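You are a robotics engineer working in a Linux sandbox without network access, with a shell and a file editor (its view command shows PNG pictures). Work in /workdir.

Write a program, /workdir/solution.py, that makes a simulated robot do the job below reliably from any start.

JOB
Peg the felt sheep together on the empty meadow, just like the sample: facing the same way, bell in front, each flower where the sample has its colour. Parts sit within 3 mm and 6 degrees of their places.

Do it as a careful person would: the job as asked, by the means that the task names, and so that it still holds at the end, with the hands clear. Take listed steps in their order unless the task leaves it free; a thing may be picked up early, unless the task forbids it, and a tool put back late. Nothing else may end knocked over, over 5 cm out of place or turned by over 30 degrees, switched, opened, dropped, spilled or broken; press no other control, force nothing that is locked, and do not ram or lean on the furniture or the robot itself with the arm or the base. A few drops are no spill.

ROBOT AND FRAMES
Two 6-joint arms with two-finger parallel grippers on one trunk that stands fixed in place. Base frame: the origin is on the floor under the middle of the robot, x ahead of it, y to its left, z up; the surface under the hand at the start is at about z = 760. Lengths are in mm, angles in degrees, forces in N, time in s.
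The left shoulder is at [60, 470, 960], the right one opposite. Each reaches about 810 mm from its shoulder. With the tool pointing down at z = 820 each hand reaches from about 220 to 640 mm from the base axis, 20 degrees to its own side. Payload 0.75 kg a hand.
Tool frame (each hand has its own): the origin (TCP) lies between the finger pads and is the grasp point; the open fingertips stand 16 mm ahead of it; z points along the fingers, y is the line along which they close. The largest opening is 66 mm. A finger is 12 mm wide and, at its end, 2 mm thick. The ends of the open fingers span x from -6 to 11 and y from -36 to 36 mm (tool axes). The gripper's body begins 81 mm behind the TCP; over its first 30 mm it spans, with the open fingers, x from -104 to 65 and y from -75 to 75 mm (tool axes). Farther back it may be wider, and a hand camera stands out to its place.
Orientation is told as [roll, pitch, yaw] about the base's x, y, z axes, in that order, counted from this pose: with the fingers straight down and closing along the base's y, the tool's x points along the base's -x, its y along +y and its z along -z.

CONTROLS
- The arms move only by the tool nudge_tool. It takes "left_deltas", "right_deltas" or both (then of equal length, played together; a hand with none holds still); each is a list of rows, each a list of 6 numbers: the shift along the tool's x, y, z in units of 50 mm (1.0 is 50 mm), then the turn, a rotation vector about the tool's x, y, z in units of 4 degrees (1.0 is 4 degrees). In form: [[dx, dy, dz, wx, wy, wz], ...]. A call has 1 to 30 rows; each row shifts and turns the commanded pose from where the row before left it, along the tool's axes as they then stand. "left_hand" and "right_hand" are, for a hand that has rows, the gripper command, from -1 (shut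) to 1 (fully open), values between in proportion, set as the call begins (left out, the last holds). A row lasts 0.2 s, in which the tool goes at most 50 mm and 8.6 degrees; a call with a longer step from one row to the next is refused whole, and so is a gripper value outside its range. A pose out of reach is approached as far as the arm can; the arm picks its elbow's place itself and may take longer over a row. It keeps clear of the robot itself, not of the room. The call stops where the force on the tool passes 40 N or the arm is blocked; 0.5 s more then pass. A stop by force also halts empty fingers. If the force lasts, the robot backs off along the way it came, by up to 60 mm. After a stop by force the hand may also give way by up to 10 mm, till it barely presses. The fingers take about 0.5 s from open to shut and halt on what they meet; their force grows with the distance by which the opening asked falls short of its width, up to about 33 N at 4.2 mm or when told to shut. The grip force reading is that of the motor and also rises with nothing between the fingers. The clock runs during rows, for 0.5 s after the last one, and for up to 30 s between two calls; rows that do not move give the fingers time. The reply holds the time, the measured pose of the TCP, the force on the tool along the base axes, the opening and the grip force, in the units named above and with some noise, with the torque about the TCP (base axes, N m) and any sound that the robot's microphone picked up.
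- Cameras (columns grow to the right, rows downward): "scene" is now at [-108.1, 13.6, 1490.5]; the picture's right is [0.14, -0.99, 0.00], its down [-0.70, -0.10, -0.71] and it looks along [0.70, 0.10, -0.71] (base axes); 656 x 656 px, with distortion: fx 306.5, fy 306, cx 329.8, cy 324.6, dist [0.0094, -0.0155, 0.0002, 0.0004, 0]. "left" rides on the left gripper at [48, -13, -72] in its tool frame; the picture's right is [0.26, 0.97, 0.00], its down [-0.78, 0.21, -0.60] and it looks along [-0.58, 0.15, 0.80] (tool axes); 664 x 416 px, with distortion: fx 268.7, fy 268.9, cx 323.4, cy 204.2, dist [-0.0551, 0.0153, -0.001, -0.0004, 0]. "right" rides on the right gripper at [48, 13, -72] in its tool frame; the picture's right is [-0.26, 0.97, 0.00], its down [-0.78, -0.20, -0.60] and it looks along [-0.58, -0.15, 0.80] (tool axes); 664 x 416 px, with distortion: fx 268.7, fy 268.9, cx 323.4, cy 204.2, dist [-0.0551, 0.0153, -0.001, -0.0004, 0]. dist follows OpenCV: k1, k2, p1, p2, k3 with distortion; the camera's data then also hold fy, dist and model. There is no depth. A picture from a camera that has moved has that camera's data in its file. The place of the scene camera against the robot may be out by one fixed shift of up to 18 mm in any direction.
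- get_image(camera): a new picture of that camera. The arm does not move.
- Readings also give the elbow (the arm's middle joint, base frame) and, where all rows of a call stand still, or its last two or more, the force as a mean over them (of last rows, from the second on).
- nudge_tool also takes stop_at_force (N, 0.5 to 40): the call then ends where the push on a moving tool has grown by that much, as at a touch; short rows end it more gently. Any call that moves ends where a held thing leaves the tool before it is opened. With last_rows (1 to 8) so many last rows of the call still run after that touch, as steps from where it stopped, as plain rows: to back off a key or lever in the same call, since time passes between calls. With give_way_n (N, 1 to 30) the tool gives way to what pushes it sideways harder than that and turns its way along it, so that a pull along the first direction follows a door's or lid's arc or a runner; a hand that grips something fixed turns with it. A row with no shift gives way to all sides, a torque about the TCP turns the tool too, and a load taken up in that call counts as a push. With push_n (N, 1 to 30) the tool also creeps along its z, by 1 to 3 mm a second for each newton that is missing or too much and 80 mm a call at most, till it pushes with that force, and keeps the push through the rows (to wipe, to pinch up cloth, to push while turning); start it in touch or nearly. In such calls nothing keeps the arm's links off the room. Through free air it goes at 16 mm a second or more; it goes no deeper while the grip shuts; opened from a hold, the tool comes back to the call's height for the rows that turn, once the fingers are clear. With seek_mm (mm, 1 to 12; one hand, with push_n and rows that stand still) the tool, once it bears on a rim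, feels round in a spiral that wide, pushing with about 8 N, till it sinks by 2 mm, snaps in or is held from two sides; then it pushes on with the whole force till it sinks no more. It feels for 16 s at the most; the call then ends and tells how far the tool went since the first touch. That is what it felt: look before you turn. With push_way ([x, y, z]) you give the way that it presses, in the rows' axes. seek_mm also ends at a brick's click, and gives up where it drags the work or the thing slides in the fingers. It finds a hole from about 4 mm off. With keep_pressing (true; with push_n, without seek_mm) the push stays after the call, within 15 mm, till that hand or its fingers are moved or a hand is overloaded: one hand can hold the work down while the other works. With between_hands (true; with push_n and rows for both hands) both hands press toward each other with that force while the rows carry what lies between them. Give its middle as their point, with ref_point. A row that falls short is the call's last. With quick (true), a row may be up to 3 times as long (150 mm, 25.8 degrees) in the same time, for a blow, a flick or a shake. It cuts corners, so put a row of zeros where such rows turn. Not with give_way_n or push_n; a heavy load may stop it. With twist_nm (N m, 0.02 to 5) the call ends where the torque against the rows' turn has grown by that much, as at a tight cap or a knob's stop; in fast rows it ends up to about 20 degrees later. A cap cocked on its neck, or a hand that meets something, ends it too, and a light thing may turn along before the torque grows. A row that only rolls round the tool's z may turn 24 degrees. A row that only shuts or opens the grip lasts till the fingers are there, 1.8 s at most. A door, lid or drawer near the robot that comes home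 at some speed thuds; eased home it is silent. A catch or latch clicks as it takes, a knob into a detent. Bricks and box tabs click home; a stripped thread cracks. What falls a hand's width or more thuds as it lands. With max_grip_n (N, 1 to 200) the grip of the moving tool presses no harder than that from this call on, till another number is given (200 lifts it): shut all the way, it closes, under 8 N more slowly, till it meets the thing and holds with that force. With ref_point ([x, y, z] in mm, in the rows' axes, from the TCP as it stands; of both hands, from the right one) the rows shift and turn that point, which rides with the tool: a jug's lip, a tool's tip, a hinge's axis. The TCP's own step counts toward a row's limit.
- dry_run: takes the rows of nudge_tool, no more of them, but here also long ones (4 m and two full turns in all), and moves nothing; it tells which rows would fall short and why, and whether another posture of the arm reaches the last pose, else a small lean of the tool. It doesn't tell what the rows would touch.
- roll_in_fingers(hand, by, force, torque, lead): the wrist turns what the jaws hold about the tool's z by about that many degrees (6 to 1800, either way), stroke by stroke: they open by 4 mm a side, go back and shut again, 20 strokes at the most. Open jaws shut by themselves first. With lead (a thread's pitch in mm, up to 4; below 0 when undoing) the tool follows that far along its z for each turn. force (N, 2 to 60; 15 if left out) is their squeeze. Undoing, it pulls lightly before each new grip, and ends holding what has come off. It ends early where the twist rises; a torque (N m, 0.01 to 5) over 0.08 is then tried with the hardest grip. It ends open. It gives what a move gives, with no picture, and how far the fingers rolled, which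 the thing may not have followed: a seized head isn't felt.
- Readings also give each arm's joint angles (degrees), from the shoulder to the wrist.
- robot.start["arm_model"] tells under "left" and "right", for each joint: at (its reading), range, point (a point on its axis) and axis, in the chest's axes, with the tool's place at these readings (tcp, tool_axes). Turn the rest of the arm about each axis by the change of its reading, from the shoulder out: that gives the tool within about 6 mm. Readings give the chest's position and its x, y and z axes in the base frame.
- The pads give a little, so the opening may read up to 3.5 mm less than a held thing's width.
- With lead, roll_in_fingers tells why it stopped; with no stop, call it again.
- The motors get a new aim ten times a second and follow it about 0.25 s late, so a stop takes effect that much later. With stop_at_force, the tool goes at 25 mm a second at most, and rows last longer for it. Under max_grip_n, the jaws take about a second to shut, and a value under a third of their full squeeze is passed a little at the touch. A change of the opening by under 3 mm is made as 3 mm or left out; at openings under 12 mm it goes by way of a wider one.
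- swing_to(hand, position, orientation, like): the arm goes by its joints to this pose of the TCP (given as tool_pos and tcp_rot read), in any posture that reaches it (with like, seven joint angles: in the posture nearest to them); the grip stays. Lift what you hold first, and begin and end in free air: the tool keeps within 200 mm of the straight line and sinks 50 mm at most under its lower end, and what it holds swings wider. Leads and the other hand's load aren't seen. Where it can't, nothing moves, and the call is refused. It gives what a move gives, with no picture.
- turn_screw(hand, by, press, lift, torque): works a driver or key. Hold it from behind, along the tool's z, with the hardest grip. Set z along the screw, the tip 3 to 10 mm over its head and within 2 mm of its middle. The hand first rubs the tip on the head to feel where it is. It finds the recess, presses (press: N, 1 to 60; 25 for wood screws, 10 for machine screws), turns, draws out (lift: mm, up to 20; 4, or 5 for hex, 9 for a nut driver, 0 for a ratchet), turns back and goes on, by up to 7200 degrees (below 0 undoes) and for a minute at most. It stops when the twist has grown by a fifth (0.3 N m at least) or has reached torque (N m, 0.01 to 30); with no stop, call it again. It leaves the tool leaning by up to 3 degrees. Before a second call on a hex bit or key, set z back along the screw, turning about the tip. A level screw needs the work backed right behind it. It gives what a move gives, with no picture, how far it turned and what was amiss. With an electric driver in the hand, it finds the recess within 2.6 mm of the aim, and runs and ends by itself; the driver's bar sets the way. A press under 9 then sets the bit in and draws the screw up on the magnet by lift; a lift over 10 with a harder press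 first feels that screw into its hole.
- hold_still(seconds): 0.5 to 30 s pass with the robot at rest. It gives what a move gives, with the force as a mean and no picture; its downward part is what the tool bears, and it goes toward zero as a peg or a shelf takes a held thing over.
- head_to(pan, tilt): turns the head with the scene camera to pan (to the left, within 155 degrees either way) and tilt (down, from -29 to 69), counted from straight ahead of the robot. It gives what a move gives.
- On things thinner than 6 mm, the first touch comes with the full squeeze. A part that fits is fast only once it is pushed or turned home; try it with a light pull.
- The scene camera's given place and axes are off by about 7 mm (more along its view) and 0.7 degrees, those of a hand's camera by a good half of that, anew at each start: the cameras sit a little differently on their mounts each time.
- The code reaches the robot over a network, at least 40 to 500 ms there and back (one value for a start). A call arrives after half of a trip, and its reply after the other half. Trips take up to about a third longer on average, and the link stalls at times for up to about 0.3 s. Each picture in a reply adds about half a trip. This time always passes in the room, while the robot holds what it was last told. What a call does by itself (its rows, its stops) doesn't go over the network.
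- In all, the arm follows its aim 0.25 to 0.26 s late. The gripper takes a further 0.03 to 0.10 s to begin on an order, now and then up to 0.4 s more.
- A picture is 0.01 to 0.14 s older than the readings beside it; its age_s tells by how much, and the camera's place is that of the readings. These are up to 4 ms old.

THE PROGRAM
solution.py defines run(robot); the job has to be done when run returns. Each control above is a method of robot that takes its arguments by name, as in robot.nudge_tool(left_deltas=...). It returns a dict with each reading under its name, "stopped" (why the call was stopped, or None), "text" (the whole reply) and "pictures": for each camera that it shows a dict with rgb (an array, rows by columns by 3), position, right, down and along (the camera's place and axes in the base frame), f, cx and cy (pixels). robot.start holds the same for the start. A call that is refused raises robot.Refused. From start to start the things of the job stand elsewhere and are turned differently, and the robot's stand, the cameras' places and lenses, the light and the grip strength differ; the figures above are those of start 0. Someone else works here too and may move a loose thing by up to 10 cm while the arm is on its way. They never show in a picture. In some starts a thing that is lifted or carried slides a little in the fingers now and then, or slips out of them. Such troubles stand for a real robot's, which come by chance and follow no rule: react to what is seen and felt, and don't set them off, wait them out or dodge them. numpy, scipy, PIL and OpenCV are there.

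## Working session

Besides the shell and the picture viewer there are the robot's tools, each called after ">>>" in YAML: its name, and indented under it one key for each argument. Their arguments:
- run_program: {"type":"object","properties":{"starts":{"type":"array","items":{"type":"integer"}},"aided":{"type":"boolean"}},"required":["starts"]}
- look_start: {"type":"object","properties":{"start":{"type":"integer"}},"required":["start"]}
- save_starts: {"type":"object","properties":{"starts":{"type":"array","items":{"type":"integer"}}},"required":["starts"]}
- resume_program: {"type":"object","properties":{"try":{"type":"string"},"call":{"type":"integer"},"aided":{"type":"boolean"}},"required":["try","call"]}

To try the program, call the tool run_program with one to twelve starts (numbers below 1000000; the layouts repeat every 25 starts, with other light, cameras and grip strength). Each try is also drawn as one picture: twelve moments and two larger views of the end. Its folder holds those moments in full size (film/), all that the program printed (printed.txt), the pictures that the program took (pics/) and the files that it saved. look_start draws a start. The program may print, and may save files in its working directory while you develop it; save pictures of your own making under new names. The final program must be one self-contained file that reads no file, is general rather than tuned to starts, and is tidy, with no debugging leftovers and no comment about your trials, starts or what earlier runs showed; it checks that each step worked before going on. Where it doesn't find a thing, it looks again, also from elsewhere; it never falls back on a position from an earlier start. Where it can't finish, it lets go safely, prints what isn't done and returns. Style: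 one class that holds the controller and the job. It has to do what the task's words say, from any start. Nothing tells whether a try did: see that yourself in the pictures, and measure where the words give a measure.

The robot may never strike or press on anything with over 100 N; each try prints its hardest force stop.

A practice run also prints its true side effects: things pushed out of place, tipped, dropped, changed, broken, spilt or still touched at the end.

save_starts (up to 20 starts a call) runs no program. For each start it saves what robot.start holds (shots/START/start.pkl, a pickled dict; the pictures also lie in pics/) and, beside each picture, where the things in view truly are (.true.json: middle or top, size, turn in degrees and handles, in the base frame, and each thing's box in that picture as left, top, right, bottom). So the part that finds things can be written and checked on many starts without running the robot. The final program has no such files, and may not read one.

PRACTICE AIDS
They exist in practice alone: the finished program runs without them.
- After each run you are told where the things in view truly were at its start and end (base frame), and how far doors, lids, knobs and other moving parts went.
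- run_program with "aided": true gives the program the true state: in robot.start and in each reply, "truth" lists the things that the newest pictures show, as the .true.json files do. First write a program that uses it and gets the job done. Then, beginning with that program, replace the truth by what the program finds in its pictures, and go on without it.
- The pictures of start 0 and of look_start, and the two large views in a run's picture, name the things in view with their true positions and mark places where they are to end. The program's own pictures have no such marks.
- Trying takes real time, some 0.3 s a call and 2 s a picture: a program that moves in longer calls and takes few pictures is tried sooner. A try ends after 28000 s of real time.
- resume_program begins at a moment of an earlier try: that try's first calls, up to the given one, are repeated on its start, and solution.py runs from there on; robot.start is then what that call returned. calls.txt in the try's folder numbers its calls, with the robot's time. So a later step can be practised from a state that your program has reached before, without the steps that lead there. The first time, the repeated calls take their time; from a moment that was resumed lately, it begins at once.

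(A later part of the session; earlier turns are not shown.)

```bash
cd /workdir && ls && wc -l src/*.py && ls runs | tail -15 && cat dev/w8.py
```

```text
dev
m1.py
m2.py
pics
runs
shots
solution.py
src
start0
tl.py
v_a.png
v_b.png
v_c.png
v_layouts.png
v_scenes.png
   165 src/a_geom.py
   458 src/b_shapes.py
   409 src/c_vision.py
   287 src/e_motion.py
   295 src/f_survey.py
   143 src/g_plan.py
   364 src/h_job.py
  2121 total
026_start5
026_start6
026_start9
027_start27
027_start30
027_start31
027_start34
027_start36
027_start37
027_start40
027_start43
027_start44
027_start45
027_start46
027_start48
exec(open('/workdir/dev/rep.py').read())
def sway(self, views):
    for seat in self.seats:
        if seat.part: seat.part.pose = settled(seat, seat.part.pose)
    body, head = (next(seat for seat in self.seats if seat.kind == kind) for kind in ("body", "head"))
    groups = [[base.part] + [seat.part for seat in self.seats if seat.base is base and seat.part and seat not in (body, head)] for base in (self.ground, body, head)]
    middle = mouth(body)
    views = best_views(views, middle, [], 6)
    things = [place(merged(group, group[0].pose), group[0].pose, doubt) for group, doubt in zip(groups, DD)]
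    whole = place(merged(groups[1]+groups[2],groups[1][0].pose),groups[1][0].pose,(3,3,.5,.3,.3,8))
    fit(views,[things[0],whole],[],(10,6,4),loose_rig(views,middle,(1.5,1.5,1.5,.2,.2,.2)))
    w=untwist(inv(things[0].pose@body.offset)@whole.pose)
    move_with(things[1:],whole.pose)
    fit(views,things,[],(4,2.5,2),loose_rig(views,middle,(1.5,1.5,1.5,.2,.2,.2)))
    nb=things[0].pose@body.offset
    return w[[0,1,5]].round(1),untwist(inv(nb)@things[1].pose)[[0,1,5]].round(1),untwist(inv(nb@head.offset)@things[2].pose)[[0,1,5]].round(1),np.round([t.match for t in things],2),len(views)
DD=[(3,3,1.5,.3,.3,2),(1.5,1.5,.5,.3,.3,2),(1.5,1.5,.5,.3,.3,3)]
for n in (27,30,31,40,44,34,43,45,46,48):
    run=f'027_start{n}';T=open(f'runs/{run}/notes.txt').read();import re
    a=int(re.findall(r'c(\d+)\] LETGO',T)[-1 if 'QUIT' in T else -2]);b=state(run,calls(run)[-1])
    if 'QUIT' not in T:
        s=b.seats[-1]
        if not s.part and n!=48: s.part=stand_in(s);s.part.floor=seat_floor(s)
    V=views_of(b,run,a,a+60)[:8];t0=time.time()
    print(n,*sway(b,V),round(time.time()-t0,1))
```

```bash
cd /workdir && cat src/h_job.py
```

```text
    # ------------------------------------------------------------ handling a part

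    def above(self, hand, pose, least_lift):
        """The pose, raised till the gripper is clear with its fingers wide open or with what they hold."""
        held = self.arms[hand].holds
        points = np.r_[finger_points(pose, self.arms[hand].opening if held else FULL_OPEN), carry(pose, BODY_POINTS)]
        if held:
            points = np.r_[points, cloud(place(held.shape, pose @ held.in_hand))]
        return shift(z=max(least_lift, -headroom(relief(self.things), points)[MARGINS.index(10 if held else 5.5)])) @ pose

    def spot(self, view, part, doubt, reach):
        """Find a part again near where it was; tells how well it matches."""
        found = recognise([view], part.shape, [part.pose], self.scene_round(part.pose[:3, 3], part), part.floor, doubt, reach)
        if found.rating < FAINT or found.match < 0.4:
            return 0.0
        part.pose = found.pose
        return found.match

    def pick(self, way):
        """Take a part, looking at it from afar and from near, and lift it clear.

        Tells whether it was taken; it is left if it lies otherwise than the way was planned for."""
        hand, part = way.hand, way.part
        self.last_spot, planned = part.pose[:3, 3], part.pose
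        self.travel(hand, self.above(hand, part.pose @ way.pose @ shift(z=-15), HOVER))
        far = self.look(hand)
        match = self.spot(far, part, (5, 5, 1.5, 2, 2, 6), 14)
        if match < CLEAR_MATCH and not np.isfinite(part.floor):
            self.find_again(far, part)
        elif not match:
            raise Trouble(f"the {part.kind} part is not where it should be")
        change = difference(part.pose, planned)
        if norm(change[:3]) > 10 or norm(change[3:]) > 20:
            return False
        self.grip(hand, way.width + OPEN_PLAY)
        self.straight(hand, withdrawn(part.pose @ way.pose, 14), 8)
        views = [self.look(hand), far]
        if not self.spot(views[0], part, (2, 2, 1.5, 1, 1, 3), 4):
            raise Trouble(f"the {part.kind} part is not seen from near by")
        part.doubt = np.array([2, 2, 2.5, 2, 2, 4])
        fit(views, [part], self.scene_round(part.pose[:3, 3], part), (4, 2.5, 2),
            loose_rig(views, part.pose[:3, 3], (0.7, 0.7, 0.7, 0.15, 0.15, 0.15)))
        self.close_in(hand, part.pose @ way.pose, 2.0 if part.kind in FLAT or part.upset else 0.0)
        self.take(way)
        return True

    def close_in(self, hand, tool, sink):
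        """Bring the open fingers down round a part; for a flat one they sink so much deeper, or onto what it lies on."""
        self.straight(hand, withdrawn(tool, 6), 5, within=3)
        self.edge(hand, np.zeros(3), [withdrawn(tool, height)[:3, 3] for height in (3, -sink)], free=False)
        for _ in range(3):
            miss = (self.tool_at(hand) - tool)[:3, 3]
            if norm(miss[:2]) < 1.8 and -3 - sink < miss[2] < 1.5 - sink / 2:
                break
            self.edge(hand, np.zeros(3), [withdrawn(tool, -sink)[:3, 3]], free=miss[2] < 4)

    def take(self, way):
        """Shut the fingers on a part, lift it clear and see that it is held well."""
        hand, part, arm = way.hand, way.part, self.arms[way.hand]
        tool, soft = self.tool_at(hand), part.kind in COLOURS
        self.grip(hand, 0, max_grip_n=KINDS[part.kind].squeeze)
        if not (0.3 * way.width if soft else way.width - 3.5) < arm.opening < way.width + 3:
            self.misses += [carry(part.pose, KINDS[part.kind].middle)] * bool(arm.opening < 3)
            self.release(hand, way.width + OPEN_PLAY)
            raise Trouble(f"the fingers missed the {part.kind} part")
        if part.kind in ("ear", "tuft"):
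            self.grip(hand, 0, max_grip_n=FIRM_GRIP)
        self.loose.remove(part)
        in_hand = inv(tool) @ part.pose
        part.in_hand = shift(y=-carry(in_hand, way.point)[1]) @ in_hand
        part.pivot = inv(part.in_hand) @ shift(*carry(part.in_hand, way.point))
        part.width, part.floor, arm.holds = way.width, -np.inf, part
        if soft:
            part.shape = squashed(part.shape, way.point, way.pose[:3, 1], arm.opening / way.width)
        self.lift(hand, shift(z=14) @ tool, 4, free=False)
        self.lift(hand, self.above(hand, self.tool_at(hand), 16), 8)
        self.check_hold(hand, [self.look(hand)])

    def check_hold(self, hand, views, carried=False):
        """See how the part sits in the fingers, where it may have turned or, if it was carried, slid."""
        part = self.arms[hand].holds
        scene, ahead, tries = self.scene_round(part.pose[:3, 3]), (part.pose @ part.pivot - views[0].pose)[:3, 3], []
        turned_poses = [part.pose @ part.pivot @ turn("y", angle) @ inv(part.pivot) for angle in (0, -18, 18)]
        slid_poses = [shift(*step) @ part.pose for step in (*np.outer((8, -8), ahead / norm(ahead)), (0, 0, -6))]
        for pose in turned_poses + slid_poses * carried:
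            trial = place(part.shape, pose, (1, 0.5, 1, 4, 8, 4))
            trial.pivot = part.pivot
            fit(views, [trial], scene, (8, 5, 3, 2))
            trial.rating = rate(views, trial, scene) * (0.85 * (trial.count > 40 and trial.match > 0.6) if tries else 1)
            tries.append(trial)
            if tries[0].match > 0.85:
                break
        part.pose = max(tries, key=lambda trial: trial.rating).pose
        part.in_hand = inv(self.tool_at(hand)) @ part.pose

    def release(self, hand, opening):
        """Open the fingers, draw them up and away, and open them fully."""
        arm = self.arms[hand]
        part, arm.holds = arm.holds, None
        if part:
            part.shape, part.pivot = SHAPES[part.kind], shift(*SHAPES[part.kind][0].centre)
            self.loose.append(part)
        self.grip(hand, opening)
        self.lift(hand, withdrawn(self.tool_at(hand), 14), 4, free=False)
        self.lift(hand, self.above(hand, self.tool_at(hand) @ shift(z=-15), 15), 8)
        self.grip(hand, FULL_OPEN)

    def put_down(self, hand, way):
        """Put the held part into the seat or on the place that a way leads to, and see that it stays there."""
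        part = self.arms[hand].holds
        if not np.isfinite(way.cost):
            raise Trouble(f"the {part.kind} part has nowhere to go")
        if way.rest.seat:
            return self.insert(hand, way.rest.seat, way.symmetry)
        tool = way.rest.pose @ way.symmetry @ inv(part.in_hand)
        self.lay(hand, shift(z=room_cost(way.land, tool, part.width, RELEASE_PLAY)[1]) @ tool)
        part.pose = way.rest.pose
        self.find_again(self.look(hand), part)
        if part.upset:
            self.inspect(part)

    def lay(self, hand, tool):
        """Bring the tool down to a pose from above and let go."""
        self.last_spot = np.r_[tool[:2, 3], TABLE]
        self.travel(hand, self.above(hand, tool, 25))
        self.straight(hand, shift(z=5) @ tool)
        self.edge(hand, np.zeros(3), [tool[:3, 3] + [0, 0, z] for z in (3, 1, -1)], free=False)
        self.release(hand, self.arms[hand].holds.width + RELEASE_PLAY)

    def group_of(self, seat):
        """The meadow or the rack that a seat belongs to, and all that stands on it."""
        if seat.base is not self.rack:
            return self.built
        return [self.rack.part] + [part for part in self.loose if self.level_at(part.pose[:3, 3]) == TABLE + RACK_TOP]

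    def watch(self, hand, seat, earlier=None):
        """Set the other hand's camera where it sees the part meet its seat from the side, across an earlier view."""
        other, side, tip = OTHER[hand], self.tool_at(hand)[:3, 1], carry(self.arms[hand].holds.pose, seat.tip)

        def penalty(back):
            apart = 90 - np.abs(angle_between(back, earlier.pose[:3, 3] - tip) - 90) if earlier else 90
            return 1 - np.abs(back @ side) + 3 * np.abs(back[:, 2] - 0.4) + 5 * ramp(apart, 65, 15)

        sights = np.r_[mouth(seat) + ring(7, z=1, count=6), tip + ring(7, z=4, count=6), [tip + [0, 0, 12]]]
        pose = self.viewpoint(other, sights, 140, penalty, [seat.base.part])
        if pose is not None:
            self.travel(other, pose)

    def measure(self, hand, seat, part, earlier=()):
        """Fit the work, and then a seat's base and the part at it, to new pictures of both hands and to earlier ones."""
        views = [self.look(hand), self.look(OTHER[hand]), *earlier]
        for filled in [other for other in self.seats if other.part]:
            filled.part.pose = settled(filled, filled.part.pose)
        base, held = seat.base.part, self.arms[hand].holds
        group = [thing for thing in self.group_of(seat) if thing is not part]
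        others = self.scene_round(mouth(seat), part, *group)
        base.shape = STANDING_BODY if base.shape is BODY else base.shape
        whole = track(views, merged(group, group[0].pose), group[0].pose, mouth(seat), others + [part])
        views = whole.views
        if whole.match < 0.25:
            raise Trouble(f"the place of the {part.kind} part is not where it should be")
        move_with(group, whole.pose)
        if base is group[0]:
            base, rest = whole, []
            whole.doubt = np.array([1.5, 1.5, 1.5, 0.5, 0.5, 1])
        else:
            rest = [place(merged([thing for thing in group if thing is not base], whole.pose), whole.pose, [1e-3] * 6)]
            base.doubt, base.pivot = np.array([2, 2, 1, 0.5, 0.5, 2.5]), shift(*carry(inv(base.pose), mouth(seat)))
        if held:
            part.pose = self.tool_at(hand) @ part.in_hand
            self.check_hold(hand, views, self.tip_offset(hand, seat)[2] > 3)
        else:
            part.pose = settled(seat, part.pose)
        part.doubt = np.array([1.5, 0.7, 1.5, 3, 6, 3] if held else [1.5, 1.5, 3, 4, 4, 4])
        fit(views, [base, part] + rest, others, (12,) * (part.kind == "body") + (8, 5, 3, 2),
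            loose_rig(views, mouth(seat), (1.5, 1.5, 1.5, 0.3, 0.3, 0.3)), mouth(seat))
        move_with(group, whole.pose)
        if part.match < 0.3:
            raise Trouble(f"the {part.kind} part is not seen where it should be")
        if held:
            part.in_hand = inv(self.tool_at(hand)) @ part.pose

    def tip_offset(self, hand, seat):
        """Where the held part's peg or hole is, from the mouth of its seat."""
        return carry(self.arms[hand].holds.pose, seat.tip) - mouth(seat)

    def press(self, hand, seat, radius, depth):
        """Lower the held part's peg or hole to this depth in its seat, and there lead it once round a small loop."""
        arm = self.arms[hand]
        height = self.tip_offset(hand, seat)[2]
        heights = np.linspace(height, -depth, int(abs(height + depth) / 2.5) + 2)[1:]
        targets = mouth(seat) + np.r_[np.outer(heights, UP), ring(radius, z=-depth, count=5), [[0, 0, -depth]] * 2]
        path = self.fine_path(hand, carry(arm.holds.in_hand, seat.tip), targets)
        ways = senses(np.vstack([arm.joints, path]))
        ways[:, 1] = 1
        self.drive(hand, np.vstack([path + arm.sag + ways * JOINT_FRICTION, path[-1] + arm.sag]))

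    def sink(self, hand, seat, radius, depth, goal):
        """Press the held part lightly on its seat, and on down to the goal as long as it is seen to go in straight.

        Tells whether it is in."""
        part = self.arms[hand].holds
        sighted = part.in_hand
        self.edge(hand, carry(part.in_hand, seat.tip), [mouth(seat, 2)])
        for extra in (0, 2, 4, 6):
            self.press(hand, seat, radius, depth)
            part.in_hand = sighted
            self.measure(hand, seat, part)
            offset = self.tip_offset(hand, seat)
            sunk, aside = -offset[2], norm(offset[:2])
            if sunk < SUNK or aside > max(3.5, 2 + 0.3 * sunk) or seat_error(seat, part.pose)[1] > 14:
                return False
            if sunk > max(0.8 * goal - 0.5, 3.5):
                return True
            radius, depth = 1.2, min(goal + extra, 9) if sunk < 4 else goal + extra
        return sunk > 0.55 * goal

    def seating(self, hand, seat, symmetry):
        """The tool's pose with the held part in its seat; a little askew if the arm cannot reach it otherwise."""
        part, tip = self.arms[hand].holds, shift(*seat.tip)
        tools = seat_pose(seat) @ tip @ SLANTS @ inv(tip) @ symmetry @ inv(part.in_hand)
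        reached = np.isfinite(self.strain(hand, tools, 3) + self.strain(hand, shift(z=seat.depth + 10) @ tools, 3))
        if not reached.any():
            raise Trouble(f"the {part.kind} part sits badly in the fingers")
        return tools[np.argmax(reached)]

    def insert(self, hand, seat, symmetry):
        """Bring the held part over a seat, sight it from two sides, press it in, let go and see where it is."""
        part = self.arms[hand].holds

        def tool(height):
            return shift(z=height) @ self.seating(hand, seat, symmetry)

        self.last_spot = np.r_[mouth(seat)[:2], TABLE]
        self.travel(hand, self.above(hand, tool(seat.depth), 25))
        self.straight(hand, tool(seat.depth + 10))
        self.watch(hand, seat)
        self.measure(hand, seat, part)
        for radius, depth in PECKS:
            self.straight(hand, tool(seat.depth + 5.5), 3, within=3)
            earlier = self.look(OTHER[hand])
            self.watch(hand, seat, earlier)
            self.measure(hand, seat, part, [earlier])
            cost, short = room_cost(relief(self.things), tool(0), part.width, RELEASE_PLAY, seat.depth - seat.peck + 1)
            if not np.isfinite(cost):
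                raise Trouble(f"the {part.kind} part sits badly in the fingers")
            if seat_error(seat, part.pose)[1] > 4 or norm(self.tip_offset(hand, seat)[:2]) > 4:
                self.straight(hand, tool(seat.depth + 5.5), 3, within=3)
            if self.sink(hand, seat, radius, depth, seat.depth - (short or -1)):
                break
            self.lift(hand, shift(z=6 - min(self.tip_offset(hand, seat)[2], 0)) @ self.tool_at(hand), 3, free=False)
        else:
            raise Trouble(f"the {part.kind} part does not go in")
        self.release(hand, part.width + RELEASE_PLAY)
        part.pose, part.floor, part.upset = seat_pose(seat) @ symmetry, seat_floor(seat), False
        self.measure(hand, seat, part)
        group = self.group_of(seat)
        level = shift(*group[0].pose[:2, 3], TABLE) @ turn("z", heading(group[0].pose[:2, 0]))
        move_with(group + [part] * (part not in group), level)

    # ------------------------------------------------------------ the job

    def advance(self, seat):
        """Take a part and put it into a seat, or down where it can be taken better."""
        onward = self.onward_costs(seat, self.things)
        way = self.choose_way(seat, onward)
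        if not np.isfinite(way.cost):
            seat.tries += 2
            raise Trouble(f"no {seat.kind} part is in reach")
        self.failures.append((seat.kind, way.pose))
        if self.pick(way):
            part, then = way.part, self.held_way(way.hand, seat, onward, way.detours)
            self.put_down(way.hand, then)
            if then.rest.seat is seat:
                if not sits_well(seat, part.pose):
                    raise Trouble(f"the {seat.kind} part does not sit well")
                self.loose.remove(part)
                seat.part = part
        self.failures.pop()

    def fetch_early(self, part):
        """Bring a part nearer if the growing sheep would stand in the way to it."""
        seat = [seat for seat in self.seats if seat.kind == part.kind][-1]
        sheep, picks = [stand_in(other) for other in self.seats[:self.seats.index(seat)]], self.pick_costs(part)
        if self.pick_costs(part, sheep).min() > picks.min() + 2:
            detours = self.detours(part, self.onward_costs(seat, self.built + sheep), also=sheep)
            way = best_way(part, picks + detours.costs)
            if np.isfinite(way.cost) and self.pick(way):
                self.put_down(way.hand, self.best_rest(way.hand, detours))

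    def put_away(self, hand):
        """Put down the held part where it can be taken again, or else anyhow on a free place of the table."""
        part = self.arms[hand].holds
        seat = next(seat for seat in self.seats if seat.kind == part.kind and not seat.part)
        with contextlib.suppress(Trouble):
            self.lift(hand, self.above(hand, self.tool_at(hand), 20), free=False)
            self.check_hold(hand, [self.look(hand)])
            self.put_down(hand, self.best_rest(hand, self.detours(part, self.onward_costs(seat, self.things)), 2 * REST_SPARE))
        for spot, lean in itertools.product(self.free_spots(self.things), (10, 35)):
            if self.arms[hand].holds:
                tool = shift(*spot) @ pointing(heading(spot - self.arms[hand].shoulder), lean)
                low = min(lowest(part.shape, tool @ part.in_hand), lowest(gripper(FULL_OPEN), tool))
                with contextlib.suppress(Trouble):
                    self.lay(hand, shift(z=TABLE + 1 - low) @ tool)

    def let_go(self):
        """Put down what a hand still holds, and leave both hands open and clear."""
        for hand, arm in self.arms.items():
            if arm.holds:
                self.put_away(hand)
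            if arm.holds or arm.opening < FULL_OPEN - 3:
                self.release(hand, arm.opening + RELEASE_PLAY)

    def review(self):
        self.let_go()
        self.take_stock(self.overview(self.ground.part.pose[:3, 3], STANCES[:4]))

    def attempt(self, step, *arguments):
        """Do a step; if it does not work, let go and take stock again."""
        for step in [functools.partial(step, *arguments)] + [self.review] * 3:
            try:
                return step()
            except Exception as trouble:
                print(f"{trouble}; looking again")
        raise Trouble("the arms cannot go on")

    def next_seat(self):
        """The first empty seat that has all that it rests on, and has not been given up."""
        for seat in self.seats:
            needs = RESTS_ON.get(seat.kind, ())
            if not seat.part and seat.base.part and seat.tries < MOST_TRIES and all(
                    other.part for other in self.seats if other.kind in needs):
                return seat
        return None

    def build(self):
        """Find everything, fill one seat after another, and look the sheep over."""
        self.take_stock(self.begin())
        self.seats = []
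        for stage in self.stages:
            self.seats += self.order_of(stage, self.seats)
        for part in [part for part in self.loose if part.kind not in RACKED]:
            if part in self.loose:
                self.attempt(self.fetch_early, part)
        while seat := self.next_seat():
            seat.tries += 1
            self.attempt(self.advance, seat)
            if not self.next_seat():
                self.attempt(self.review)

    def work(self):
        """Do the job as far as it goes, take the hands away and tell how it went."""
        for step in (self.build, self.let_go, lambda: self.park("left"), lambda: self.park("right")):
            try:
                step()
            except Exception as trouble:
                print(trouble)
        missing = [seat.kind for seat in self.seats if not seat.part] if self.seats else ["the whole sheep"]
        print("not done: " + ", ".join(missing) if missing else "the sheep is finished")


def run(robot):
    SheepBuilder(robot).work()
```

```bash
cd /workdir && cat src/e_motion.py src/f_survey.py
```

```text
# ---------------------------------------------------------------- the robot and its job

GRIP_FRAME = shift(3.1, 0.0, -0.7)
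CAMERA_MOUNT = {"left": twist([45.4, -13, -71.5, -31.15, -23.97, 72.42]),
                "right": twist([45.4, 13, -71.5, -25.68, -33.37, 100.78])}
JOINT_SAG = np.array([0.0, -0.8, -0.45, 0.0, 0.0, 0.0])
JOINT_FRICTION = np.array([0.27, 0.8, 0.4, 0.12, 0.12, 0.15])
OFFSET_DOUBT = np.array([2.0, 0.7, 0.7, 2.5, 2.5, 2.5])
SURVEY_HEIGHT = 940.0
STANCES = [(0, 5, 0, 330, 140), (0, 35, 0, 260, 0), (40, 22, 30, 280, 0), (-40, 22, -30, 280, 0),
           (0, 15, 70, 310, 60), (0, 15, -70, 310, 60)]
CERTAIN, SURE, LIKELY, FAINT = 0.52, 0.43, 0.31, 0.2
CLEAR_MATCH = 0.68
RESTS_ON = {"body": ("leg",), "collar": ("body",), "head": ("collar", "body"), "ear": ("head",)}
MOST_LEAN, HOVER = 66.0, 35.0
OPEN_PLAY, RELEASE_PLAY = 11.0, 6.0
PICK_SPARE, REST_SPARE = 1.5, 5.0
PECKS = [(1.0, 5.0), (2.2, 5.0), (2.2, 7.0), (1.0, 6.0), (3.0, 6.0), (1.5, 8.0), (2.2, 6.0), (3.0, 8.0)]
SLANTS = np.array([twist((0, 0, 0, *angles)) for angles in sorted(itertools.product(range(-4, 5, 2), repeat=3), key=norm)])
SUNK = 2.2
FIRM_GRIP = 22.0
MOST_TRIES = 10
FINE_JOINTS = [1, 3, 4]
TRAVEL_HEIGHTS = (860.0, 900.0, 945.0, 990.0, 1040.0)
DODGES = np.array([[0, 0, 0, 0, 0, 0], [-8, -1, 0, 0, 0, 0], [0, -9, 16, 0, -7, 0], [-16, -7, 10, 0, -3, 0]], float)
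CAMERA_TURNS = np.array([pointing(azimuth, lean, spin) for azimuth in range(0, 360, 15)
                         for lean in (2, 15, 28, 40, 52) for spin in (-80, -40, 0, 40, 80, 180)])


class Trouble(Exception):
    """A step did not work."""


class SheepBuilder:
    """The controller of the two arms and the job that they do."""

    def __init__(self, robot):
        self.robot = robot
        self.arms = {hand: arm_geometry(robot.start, hand) for hand in HANDS}
        self.ground, self.rack = Thing(part=None), Thing(part=None)
        self.stages, self.seats, self.loose, self.fixtures = [], [], [], []
        self.table, self.failures, self.misses = [], [], []
        self.last_spot = np.array([450.0, 0.0, TABLE])
        self.tints = {camera: tint_of(picture) for camera, picture in robot.start["pictures"].items()}
        self.note(robot.start)
        for hand, arm in self.arms.items():
            arm.offsets, arm.mount, arm.holds = np.zeros(6), CAMERA_MOUNT[hand], None
            arm.sag = JOINT_SAG.copy()
            arm.aim = shift(*forward(arm, arm.joints + arm.sag)[2][:3, 3]) @ pointing(0, 0)

    # ------------------------------------------------------------ the arms

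    def note(self, reply):
        for hand, arm in self.arms.items():
            arm.joints = read_joints(arm, reply, hand)
            arm.opening = reply[hand + "_gripper_width"]
            if getattr(arm, "holds", None):
                arm.holds.pose = self.tool_at(hand) @ arm.holds.in_hand

    def tool_at(self, hand, joints=None):
        """Where the point between the fingers truly is at these readings."""
        arm = self.arms[hand]
        return forward(arm, (arm.joints if joints is None else joints) + arm.offsets)[2] @ GRIP_FRAME

    def joints_for(self, hand, poses):
        arm = self.arms[hand]
        return inverse(arm, poses @ inv(GRIP_FRAME)) - arm.offsets

    def strain(self, hand, poses, slack=0.0):
        """Grows as the arm nears a limit, a singular posture or the robot's base; infinite where it cannot go."""
        joints = self.joints_for(hand, poses)
        low, high = self.arms[hand].range.T
        room = np.minimum(joints - np.maximum(low + 6, [-99, -99, 24, -125, 12, -999]),
                          np.minimum(high - [6, 0.9, 6, 6, 6, 6], [99, 99, 150, 125, 999, 999]) - joints)
        room = np.concatenate([room, base_gap(poses)[..., None]], -1)
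        with np.errstate(invalid="ignore"):
            return np.where(np.all(room > -slack * np.array([1, 0.15, 3, 1, 0.5, 1, 1]), -1),
                            np.sum(ramp(room, np.array([20, 6, 20, 20, 20, 20, 15]), 0) ** 2, -1), np.inf)

    def limbs(self, hand, joints=None):
        """The gripper and the forearm as things."""
        arm = self.arms[hand]
        joints = arm.joints if joints is None else joints
        return [place(gripper(round(arm.opening * 2) / 2), self.tool_at(hand, joints)),
                place(FOREARM, forward(arm, joints + arm.offsets)[1])]

    def obstacles(self):
        """Points on everything that stands on the table."""
        return np.concatenate([np.zeros((0, 3))] + [cloud(thing) for thing in self.things])

    def other_arm(self, hand, rises=(0,)):
        """Points on the other arm and on what it holds, as if it stood higher by each of these rises."""
        held = self.arms[OTHER[hand]].holds
        points = np.concatenate([cloud(limb) for limb in self.limbs(OTHER[hand]) + [held] * bool(held)])
        return np.concatenate([points + [0, 0, rise] for rise in rises])

    def room(self, hand, joints, points, enough=40.0):
        """How far the arm and what it holds stay from these points, the table and the robot's base."""
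        limbs, held = self.limbs(hand, joints), self.arms[hand].holds
        if held:
            limbs.append(place(held.shape, limbs[0].pose @ held.in_hand))
        return min(base_gap(limbs[0].pose) + 20, *(
            min(clearance(limb.shape, limb.pose, points, enough), lowest(limb.shape, limb.pose) - TABLE) for limb in limbs))

    # ------------------------------------------------------------ moving

    def drive(self, hand, aims, pace=30.0):
        """Aim the joints at one set of angles after another."""
        if not np.isfinite(aims).all():
            raise Trouble(f"the {hand} arm cannot reach")
        arm = self.arms[hand]
        poses = [arm.aim]
        for goal in forward(arm, aims)[2]:
            step = difference(goal, poses[-1])
            count = int(max(norm(step[:3]) / pace, norm(step[3:]) / 7.5)) + 1
            poses += [blend(poses[-1], goal, (k + 1) / count) for k in range(count)]
        for first in range(0, len(poses) - 1, 30):
            stretch = poses[first:first + 31]
            rows = [(untwist(inv(a) @ b) / [50, 50, 50, 4, 4, 4]).tolist() for a, b in zip(stretch, stretch[1:])]
            reply = self.robot.nudge_tool(**{hand + "_deltas": rows})
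            self.note(reply)
            arm.aim, stop = stretch[-1], reply["stopped"] or "out of reach" * ("out of reach" in reply["text"])
            if stop:
                arm.sag = JOINT_SAG.copy()
                arm.aim = forward(arm, arm.joints + arm.sag)[2]
            if arm.holds and ("left the tool" in stop or arm.opening < 0.15 * arm.holds.width):
                self.last_spot, part, arm.holds = np.r_[arm.holds.pose[:2, 3], TABLE], arm.holds, None
                raise Trouble(f"the {part.kind} part slipped out of the fingers")
            if stop:
                raise Trouble(f"the {hand} arm was stopped: {stop}")

    def follow(self, hand, path, pace=30.0, free=True):
        """Lead the joints along a path.

        Each joint is aimed beyond its goal by what its sag and friction hold back, and is then left in the middle
        of its friction. In free air, what a joint falls short by corrects its sag."""
        arm = self.arms[hand]
        path = np.vstack([arm.joints, path])
        aims = list(path[1:] + arm.sag + senses(path) * JOINT_FRICTION)
        self.drive(hand, aims + aims[-1:] * 3 + [path[-1] + arm.sag], pace)
        if free:
            gain = 0.6 if np.ptp(path, axis=0).max() > 3 else np.array([0.5, 0.5, 0.6, 0.3, 0.3, 0.3])
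            arm.sag = np.clip(arm.sag + gain * np.clip(path[-1] - arm.joints, -0.8, 0.8), JOINT_SAG - 2, JOINT_SAG + 2)

    def straight(self, hand, goal, pace=6.0, free=True, within=np.inf):
        """Move the tool along a straight line at so many mm a row, again if it does not end within so many mm."""
        if not np.isfinite(self.strain(hand, goal, 4)):
            raise Trouble(f"the {hand} arm cannot reach")
        for _ in range(3):
            start = self.tool_at(hand)
            step = difference(goal, start)
            count = int(max(norm(step[:3]), 3 * norm(step[3:])) / pace) + 1
            poses = np.array([blend(start, goal, (k + 1) / count) for k in range(count)])
            self.follow(hand, self.joints_for(hand, poses), free=free)
            if norm((self.tool_at(hand) - goal)[:3, 3]) < within:
                break

    def lift(self, hand, goal, pace=6.0, free=True):
        """Go up to a pose or, where the arm cannot reach it, as high by the shoulder alone."""
        if np.isfinite(self.strain(hand, goal, 2)):
            return self.straight(hand, goal, pace, free)
        arm, here = self.arms[hand], self.tool_at(hand)[:3, 3]
        angle = np.degrees((goal[2, 3] - here[2]) / norm((here - arm.shoulder)[:2]))
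        self.follow(hand, np.linspace(arm.joints, arm.joints - [0, angle, 0, 0, 0, 0], 7)[1:], free=free)

    def fine_path(self, hand, point, targets):
        """Lead a point of the tool through nearby targets by the shoulder and the wrist alone.

        The other joints stay stuck in their friction, so they add no error."""
        path, joints, steps = [], self.arms[hand].joints, np.eye(6)[FINE_JOINTS]
        for target in targets:
            for _ in range(2):
                here, *moved = carry(self.tool_at(hand, joints + np.r_[np.zeros((1, 6)), 0.01 * steps]), [point])[:, 0]
                joints = joints + np.linalg.solve((moved - here).T / 0.01, target - here) @ steps
            path.append(joints)
        if np.abs(path - self.arms[hand].joints).max() > 12:
            raise Trouble(f"the {hand} arm cannot make a fine move here")

    def edge(self, hand, point, targets, free=True):
        self.follow(hand, self.fine_path(hand, point, targets), free=free)

    def routes(self, hand, goal):
        """Joint paths to a goal: straight if it is near, else over the work, ever higher and wider."""
        arm = self.arms[hand]

        def chain(*stops):
            return np.vstack([np.linspace(a, b, int(np.max(np.abs(b - a) / [2.2, 2, 3, 5, 5, 7])) + 2)[1:]
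                              for a, b in zip(stops, stops[1:]) if np.any(a != b)] or [stops[0]])

        if norm((self.tool_at(hand, goal) - self.tool_at(hand))[:3, 3]) < 90:
            yield chain(arm.joints, goal)
        for dodge, height in itertools.product(DODGES, TRAVEL_HEIGHTS):
            level = np.vstack([arm.joints + dodge, chain(arm.joints + dodge, goal + dodge)])
            reach = self.tool_at(hand, level)[:, :3, 3] - arm.shoulder
            rise = np.arcsin((height - arm.shoulder[2]) / norm(reach)) - np.arcsin(reach[:, 2] / norm(reach))
            high = level - np.outer(np.degrees(np.maximum(rise, 0)), [0, 1, 0, 0, 0, 0])
            yield np.vstack([chain(arm.joints, level[0], high[0])[:-1], high, chain(high[-1], level[-1], goal)])

    def free_route(self, hand, goal, points, give=0.0, margin=22.0):
        """The first route that keeps the margin, or less near its ends where those have less.

        If none does, the one that falls least short of it, by no more than the give."""
        ends, best = [self.arms[hand].joints, goal], None
        rooms = [self.room(hand, end, points, margin) - 3 for end in ends]
        for path in self.routes(hand, goal):
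            spots, short = self.tool_at(hand, path)[:, :3, 3], 0.0
            needed = np.min([room + 0.1 * norm(spots - self.tool_at(hand, end)[:3, 3])
                             for room, end in zip(rooms, ends)] + [np.full(len(path), margin)], 0)
            for joints, need in zip(path, needed):
                short = max(short, need - self.room(hand, joints, points, margin))
                if short > give:
                    break
            else:
                best, give = path, short
                if not short:
                    break
        return best

    def travel(self, hand, pose):
        """Go to a pose through free air; the other arm, if its hand is empty, makes way for that and for work below it."""
        if not np.isfinite(self.strain(hand, pose, 4)):
            raise Trouble(f"the {hand} arm cannot reach")
        goal, busy, path = self.joints_for(hand, pose), self.arms[OTHER[hand]].holds, None
        if busy or self.room(hand, goal, self.other_arm(hand, (0, 30, 60))) > 35:
            path = self.free_route(hand, goal, np.r_[self.obstacles(), self.other_arm(hand)], 2.0)
        if path is None and not busy:
            self.park(OTHER[hand])
            path = self.free_route(hand, goal, self.obstacles(), 10.0)
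        if path is None:
            raise Trouble(f"the {hand} arm has no free way")
        self.follow(hand, path, 45.0)

    def park(self, hand):
        side = 1 if hand == "left" else -1
        goal = self.joints_for(hand, shift(330, 350 * side, 1030) @ pointing(-25 * side, 10))
        if np.abs(goal - self.arms[hand].joints).max() > 4:
            self.follow(hand, self.free_route(hand, goal, np.r_[self.obstacles(), self.other_arm(hand)], np.inf), 45.0)

    def grip(self, hand, opening, **options):
        """Open or shut the fingers with the arm at rest."""
        options[hand + "_hand"] = float(np.clip(2 * opening / FULL_OPEN - 1, -1, 1))
        self.note(self.robot.nudge_tool(**{hand + "_deltas": [[0.0] * 6] * 3}, **options))

    # ------------------------------------------------------------ looking

    def look(self, hand):
        view = make_view(self.robot.get_image(camera=hand)["pictures"][hand], np.eye(4), self.tints[hand])
        view.hand, view.joints, view.others = hand, self.arms[hand].joints, self.limbs(OTHER[hand])
        view.own = self.limbs(hand)[0].shape[:4]
        return self.aimed(view)

    def aimed(self, view):
        """Give a view its camera's pose and the fingers that block it, as the arm is now known."""
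        tool = self.tool_at(view.hand, view.joints)
        view.pose, view.fingers = tool @ self.arms[view.hand].mount, [place(view.own, tool)] + view.others
        return view

    def viewpoint(self, hand, sights, distance, penalty, seen=()):
        """A pose from which the hand's camera has a clear view of these points, if there is one.

        The penalty rates the direction from the points to the camera; the seen things do not count as in the way."""
        arm, target = self.arms[hand], np.mean(sights, 0)
        poses, costs = [], []
        for angle, farther in itertools.product((14, 32, 48), (1.0, 1.25, 1.55, 2.0, 2.6)):
            back = CAMERA_TURNS[:, :3, :3] @ turn("y", -angle)[:3, 2] * -1
            pose = CAMERA_TURNS.copy()
            pose[:, :3, 3] = target + back * distance * farther - pose[:, :3, :3] @ arm.mount[:3, 3]
            effort = np.abs(np.nan_to_num(self.joints_for(hand, pose)) - arm.joints)[:, 3:].sum(1) / 500
            poses.append(pose)
            costs.append(self.strain(hand, pose) + penalty(back) + 1.5 * (farther - 1) + effort)
        poses, costs = np.concatenate(poses), np.concatenate(costs)
< truncated lines 274-323 >
...ate: len(views) * [
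            shift(*state[:3]) @ CAMERA_MOUNT[hand] @ twist(np.r_[0, 0, 0, state[3:]])])
        for view in views:
            view.pose, view.fingers = CAMERA_MOUNT[hand], []
        fit(views, [place(views[0].own, np.eye(4), [1e-3] * 6)], searches=(40, 25, 12, 6, 3, 2), rig=rig)
        self.arms[hand].mount = views[0].pose

    def calibrate(self, views, things, searches, others=()):
        """Fit these things together with the errors of the joint readings."""
        begin = np.concatenate([self.arms[hand].offsets for hand in HANDS])

        def poses(state):
            for hand, offsets in zip(HANDS, (begin + state).reshape(2, 6)):
                self.arms[hand].offsets = offsets
            return [self.aimed(view).pose for view in views]

        fit(views, things, others, searches, Record(doubt=np.tile(OFFSET_DOUBT, 2), poses=poses))

    def calibrate_on_meadow(self, views, rough):
        """Calibrate cameras and arms; the meadow's rim is fitted first, then its holes either way round."""
        for hand, arm in self.arms.items():
            arm.offsets = np.zeros(6)
            self.find_mount(hand, [view for view in views if view.hand == hand])
        rim = place(MEADOW[:2], rough, (30, 30, 0.01, 0.01, 0.01, 15))
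        self.calibrate(views, [rim], (45, 30, 18, 10, 5))
        tries = [place(MEADOW, rim.pose @ turn("z", angle), LEVEL_DOUBT) for angle in (0, 180)]
        for meadow in tries:
            fit(views, [meadow], searches=(5, 3))
        self.ground.part = max(tries, key=lambda thing: thing.match)
        self.calibrate(views, [self.ground.part], (4, 2.5))
        return self.ground.part.match > 0.7

    def read_sample(self, views):
        """Learn from the sample which colour goes where and which way the sheep faces."""
        spots = [spots_of(views, colour, TABLE + 43, 10)[:3] for colour in COLOURS]
        fits = [(*align(FLOWER_HOLES, [seen[k] for k in order]), [COLOURS[k] for k in order])
                for seen in itertools.product(*spots) for order in itertools.permutations(range(4))]
        pose, errors, colours = min(fits, key=lambda found: found[1].max(), default=(None, np.array([np.inf]), None))
        if errors.max() > 4:
            return False
        ground = Thing(part=place(MEADOW, pose))
        ways = [sum(sheep_seats(ground, colours, facing), []) for facing in (0, 180)]
        heads = np.array([[carry(seat_pose(seat), KINDS["head"].middle) for seat in seats if seat.kind == "head"]
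                          for seats in ways])
        facing = int(np.argmax(vote(views, "black", heads)))
        things = [ground.part] + [stand_in(seat) for seat in ways[facing]]
        points = carry(inv(pose), np.concatenate([cloud(thing)[::5] for thing in things]))
        self.fixtures = [place([piece(points[ConvexHull(points).vertices], None, like="sample")], pose)]
        self.stages = sheep_seats(self.ground, colours, 180 * facing)
        self.seats = sum(self.stages, [])
        return True

    def begin(self):
        """Find the meadow, calibrate the arms on it and read the sample."""
        for rough in self.rough_meadows():
            views = self.overview(carry(rough, [0, 0, MEADOW_TOP]), STANCES)
            if self.calibrate_on_meadow(views, rough):
                break
        else:
            raise Trouble("the empty meadow is not in sight")
        for offset in ((130, -130, 0), (130, 130, 0), None):
            if self.read_sample(views):
                return views
            if offset:
                views += self.overview(self.ground.part.pose[:3, 3] + offset, STANCES[1:4])
        raise Trouble("the sample is not in sight")

    @property
    def built(self):
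        return [seat.part for seat in [self.ground] + self.seats if seat.part]

    @property
    def things(self):
        return self.built + self.loose + self.fixtures + [self.rack.part] * bool(self.rack.part)

    def without(self, part):
        return [thing for thing in self.things if thing is not part]

    def scene_round(self, point, *but, reach=190):
        return [thing for thing in self.things if thing not in but and norm(thing.pose[:2, 3] - point[:2]) < reach
                + 100 * (thing is self.rack.part)]

    def level_at(self, spot):
        """The height of the table, the rack or the meadow at a spot."""
        for support, top in ((self.rack.part, RACK_TOP), (self.ground.part, MEADOW_TOP)):
            if support and clearance(support.shape, support.pose, [[spot[0], spot[1], TABLE + 7]]) < 0:
                return TABLE + top
        return TABLE

    def refind_meadow(self, views):
        old = self.ground.part.pose
        shape = merged(self.built, old)
        found = recognise(best_views(views, carry(old, [0, 0, 20]), []), shape, [old], [], doubt=LEVEL_DOUBT, reach=15)
        if found.rating < SURE:
            for spot in [spot for spot in spots_of(views, "grass", TABLE + MEADOW_TOP, 55)[:3]
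                         if norm(spot - self.fixtures[0].pose[:3, 3]) > 90]:
                poses = [shift(*spot[:2], TABLE) @ turn("z", yaw) for yaw in range(0, 360, 15)]
                found = max(found, recognise(best_views(views, spot, []), shape, poses, [], doubt=LEVEL_DOUBT, reach=35),
                            key=lambda thing: thing.rating)
        if found.rating > LIKELY:
            move_with(self.built, found.pose)

    def check_seats(self, views):
        """See which of the seats that were worked on hold their part; one that sits badly counts as loose.

        A part that was once seen to sit well keeps its seat unless it is clearly seen to have left it.
        Gives the seats whose part cannot be made out."""
        unseen = []
        for seat in sorted(self.seats, key=lambda seat: bool(seat.part)):
            covered = any(other.part and seat.kind in RESTS_ON.get(other.kind, ()) for other in self.seats)
            if seat.tries and seat.base.part and not covered:
                old, seat.part = seat.part, None
                poses = [old.pose] if old else list(seat_pose(seat) @ symmetries(seat.kind)[:4])
                poses += [shift(z=z) @ pose for z in (5, 10) for pose in poses]
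                part = self.recognise_part(views, seat.kind, poses, seat_floor(seat), (3, 3, 3, 4, 4, 4), 4)
                if part.rating < (SURE if old else LIKELY):
                    seat.part = old
                    unseen += [seat] * bool(old and part.rating < LIKELY)
                elif sits_well(seat, part.pose, 1.6 if old or seat.tries > 3 else 1.2):
                    seat.part = old or part
                else:
                    self.loose.append(part)
        return unseen

    def recognise_part(self, views, kind, poses, floor=-np.inf, doubt=USUAL_DOUBT, reach=8):
        """A part fitted from the likeliest of these poses; if it seems to rest on a level, it is laid exactly on it."""
        middle = carry(poses[0], KINDS[kind].middle)
        scene = self.scene_round(middle)
        part = recognise(best_views(views, middle, scene), SHAPES[kind], poses, scene, floor, doubt, reach)
        if part.rating:
            middle = carry(part.pose, KINDS[kind].middle)
            gap = lowest(part.shape, part.pose) - self.level_at(middle)
            if abs(gap) < 5 and not np.isfinite(floor):
                part.pose = shift(z=-gap) @ part.pose
            part.kind, part.upset = kind, bool(part.pose[2, 2] < 0.7)
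            part.rating *= self.unclaimed(middle) * self.credit(middle)
        return part

    def find_again(self, view, part):
        """See anew how a loose part lies, for it may lie in another way than was thought; forget it if it is not there."""
        info = KINDS[part.kind]
        middle = carry(part.pose, info.middle)
        self.loose.remove(part)
        best = self.recognise_part([view], part.kind, [part.pose], reach=14)
        if best.rating < CERTAIN or best.match < CLEAR_MATCH:
            tries = [self.recognise_part([view], part.kind, resting(part.kind, [tilt], middle, self.level_at(middle)),
                                         doubt=FALLEN_DOUBT, reach=14) for tilt in info.usual + info.fallen + info.tipping]
            other = max(tries, key=lambda found: found.rating)
            best = other if other.rating > 1.1 * best.rating else best
        if best.rating < LIKELY:
            raise Trouble(f"the {part.kind} part is not where it should be")
        part.pose, part.upset, part.rating = best.pose, best.upset, best.rating
        self.loose.append(part)

    def inspect(self, part):
        """Look at a loose part from near by."""
        middle = carry(part.pose, KINDS[part.kind].middle)
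        for hand in sorted(HANDS, key=lambda hand: norm(self.arms[hand].shoulder - middle)):
            self.park(OTHER[hand])
            pose = self.viewpoint(hand, middle + ring(14, z=3, count=6), 140, lambda back: 4 * np.abs(back[:, 2] - 0.8), [part])
            if pose is not None:
                self.travel(hand, pose)
                return self.find_again(self.look(hand), part)

    def unclaimed(self, point):
        return all(clearance(thing.shape, thing.pose, [point]) > 2 for thing in self.things)

    def credit(self, points):
        """How far a likeness at these points is believed: less far from the meadow, and where the fingers met nothing."""
        far = ramp(norm(points[..., :2] - self.ground.part.pose[:2, 3]), 340, 440)
        return 1 - 0.2 * far - 0.2 * np.any([norm(points - miss) < 20 for miss in self.misses], 0)

    def wanted(self, kind):
        return (sum(seat.kind == kind and not seat.part for seat in self.seats)
                - sum(part.kind == kind for part in self.loose))

    def candidates(self, views, kind, level, height, count):
        """The clearest unclaimed spots at which a part of a kind may rest on a level, with its middle so much higher."""
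        info = KINDS[kind]
        for stuff in info.stuffs:
            spots = (spot for spot in spots_of(views, stuff, level + height, info.radius, self.credit)
                     if self.unclaimed(spot) and any(level in (self.level_at(point), TABLE + RACK_FLOOR)
                                                     for point in spot + ring(12, count=4)))
            yield from itertools.islice(spots, count)

    def find_loose(self, views, kind, fallen, count, enough):
        """Add up to so many parts of a kind that rest in the usual way, or in any way and on anything."""
        info, found, full = KINDS[kind], [], len(self.loose) + count
        racked = kind in RACKED and not fallen
        tilts, doubt = (info.usual + info.fallen + info.tipping, FALLEN_DOUBT) if fallen else (info.usual, USUAL_DOUBT)
        heights = np.unique([round(carry(resting(kind, [tilt], np.zeros(2), 0, 360)[0], info.middle)[2] / 8) * 8
                             for tilt in tilts])
        for level, height in itertools.product((TABLE, TABLE + RACK_TOP, TABLE + MEADOW_TOP) if fallen else
                                               (TABLE + RACK_FLOOR * racked,), heights):
            for spot in self.candidates(views, kind, level, height, count + 3):
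                poses = [pose for pose in resting(kind, tilts, spot, level)
                         if abs(carry(pose, info.middle)[2] - spot[2]) < 6]
                part = self.recognise_part(views, kind, poses, TABLE + RACK_TOP + 2 if racked else -np.inf,
                                           doubt, info.radius)
                (self.loose if part.rating > (CERTAIN if fallen else SURE) else found).append(part)
                if len(self.loose) == full:
                    return True
        for part in sorted(found, key=lambda part: -part.rating):
            if len(self.loose) < full and part.rating > enough and self.unclaimed(carry(part.pose, info.middle)):
                self.loose.append(part)
        return len(self.loose) == full

    def find_rack(self):
        """The rack, from the legs and flowers that stand in it."""
        racked = [part for part in self.loose if part.kind in RACKED and np.isfinite(part.floor)]
        holes = [np.array(RACK_WIDE_HOLES if part.kind == "leg" else RACK_FLOWER_HOLES) for part in racked]
        spots = np.array([part.pose[:3, 3] for part in racked])
        best = []
        for i, j in itertools.combinations(range(len(racked)), 2):
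            for pair in itertools.product(holes[i], holes[j]):
                local = carry(inv(align(pair, spots[[i, j]])[0]), spots)[:, :2]
                matches = [(hole, spot) for mine, at, spot in zip(holes, local, spots) for hole in mine if norm(hole - at) < 3]
                best = max(best, matches, key=len)
        if len(best) > 4 or (len(best) > 2 and not self.rack.part):
            self.rack.part = place(RACK, align(*zip(*best))[0])

    def find_sign(self, views):
        for spot in [spot for spot in spots_of(views, "wool", TABLE + 14, 22) if self.unclaimed(spot)][:3]:
            poses = [shift(*spot[:2], TABLE) @ turn("z", yaw) for yaw in range(0, 180, 15)]
            sign = recognise(best_views(views, spot, self.things), SIGN, poses, self.things, reach=30)
            if sign.rating > LIKELY:
                self.fixtures[1:] = [sign]
                return

    def take_stock(self, views):
        """Find where everything is now, looking again from elsewhere while a part is missing."""
        middle = self.ground.part.pose[:3, 3]
        targets = [self.last_spot, middle + [-170, 0, 0], middle + [0, 200, 0], middle + [0, -200, 0]]
        known, self.loose = self.loose, []
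        self.refind_meadow(views)
        unseen = self.check_seats(views)
        for old in known:
            part = self.recognise_part(views, old.kind, [old.pose], old.floor, reach=5)
            if part.rating > SURE and self.wanted(old.kind) > 0:
                self.loose.append(part)
        while True:
            for fallen, kind in itertools.product((False, True), KINDS):
                if self.wanted(kind) > 0:
                    lenient = len(targets) < 4 if fallen else kind in RACKED
                    self.find_loose(views, kind, fallen, self.wanted(kind), LIKELY if lenient else SURE)
                if kind == "leg":
                    self.find_rack()
            if not targets or not any(self.wanted(kind) > 0 for kind in KINDS):
                break
            views = views + self.overview(targets.pop(0), STANCES[1:4])
        for seat in unseen:
            if self.find_loose(views, seat.kind, True, 1, CERTAIN):
                seat.part = None
        if len(self.fixtures) < 2:
            self.find_sign(views)
        for part in list(self.loose):
            if not np.isfinite(part.floor) and (part.upset or part.rating < (SURE if part.kind in PEGGED else CERTAIN)):
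                with contextlib.suppress(Trouble):
                    self.inspect(part)
        self.table += [thing.pose[:2, 3] for thing in self.things]
```

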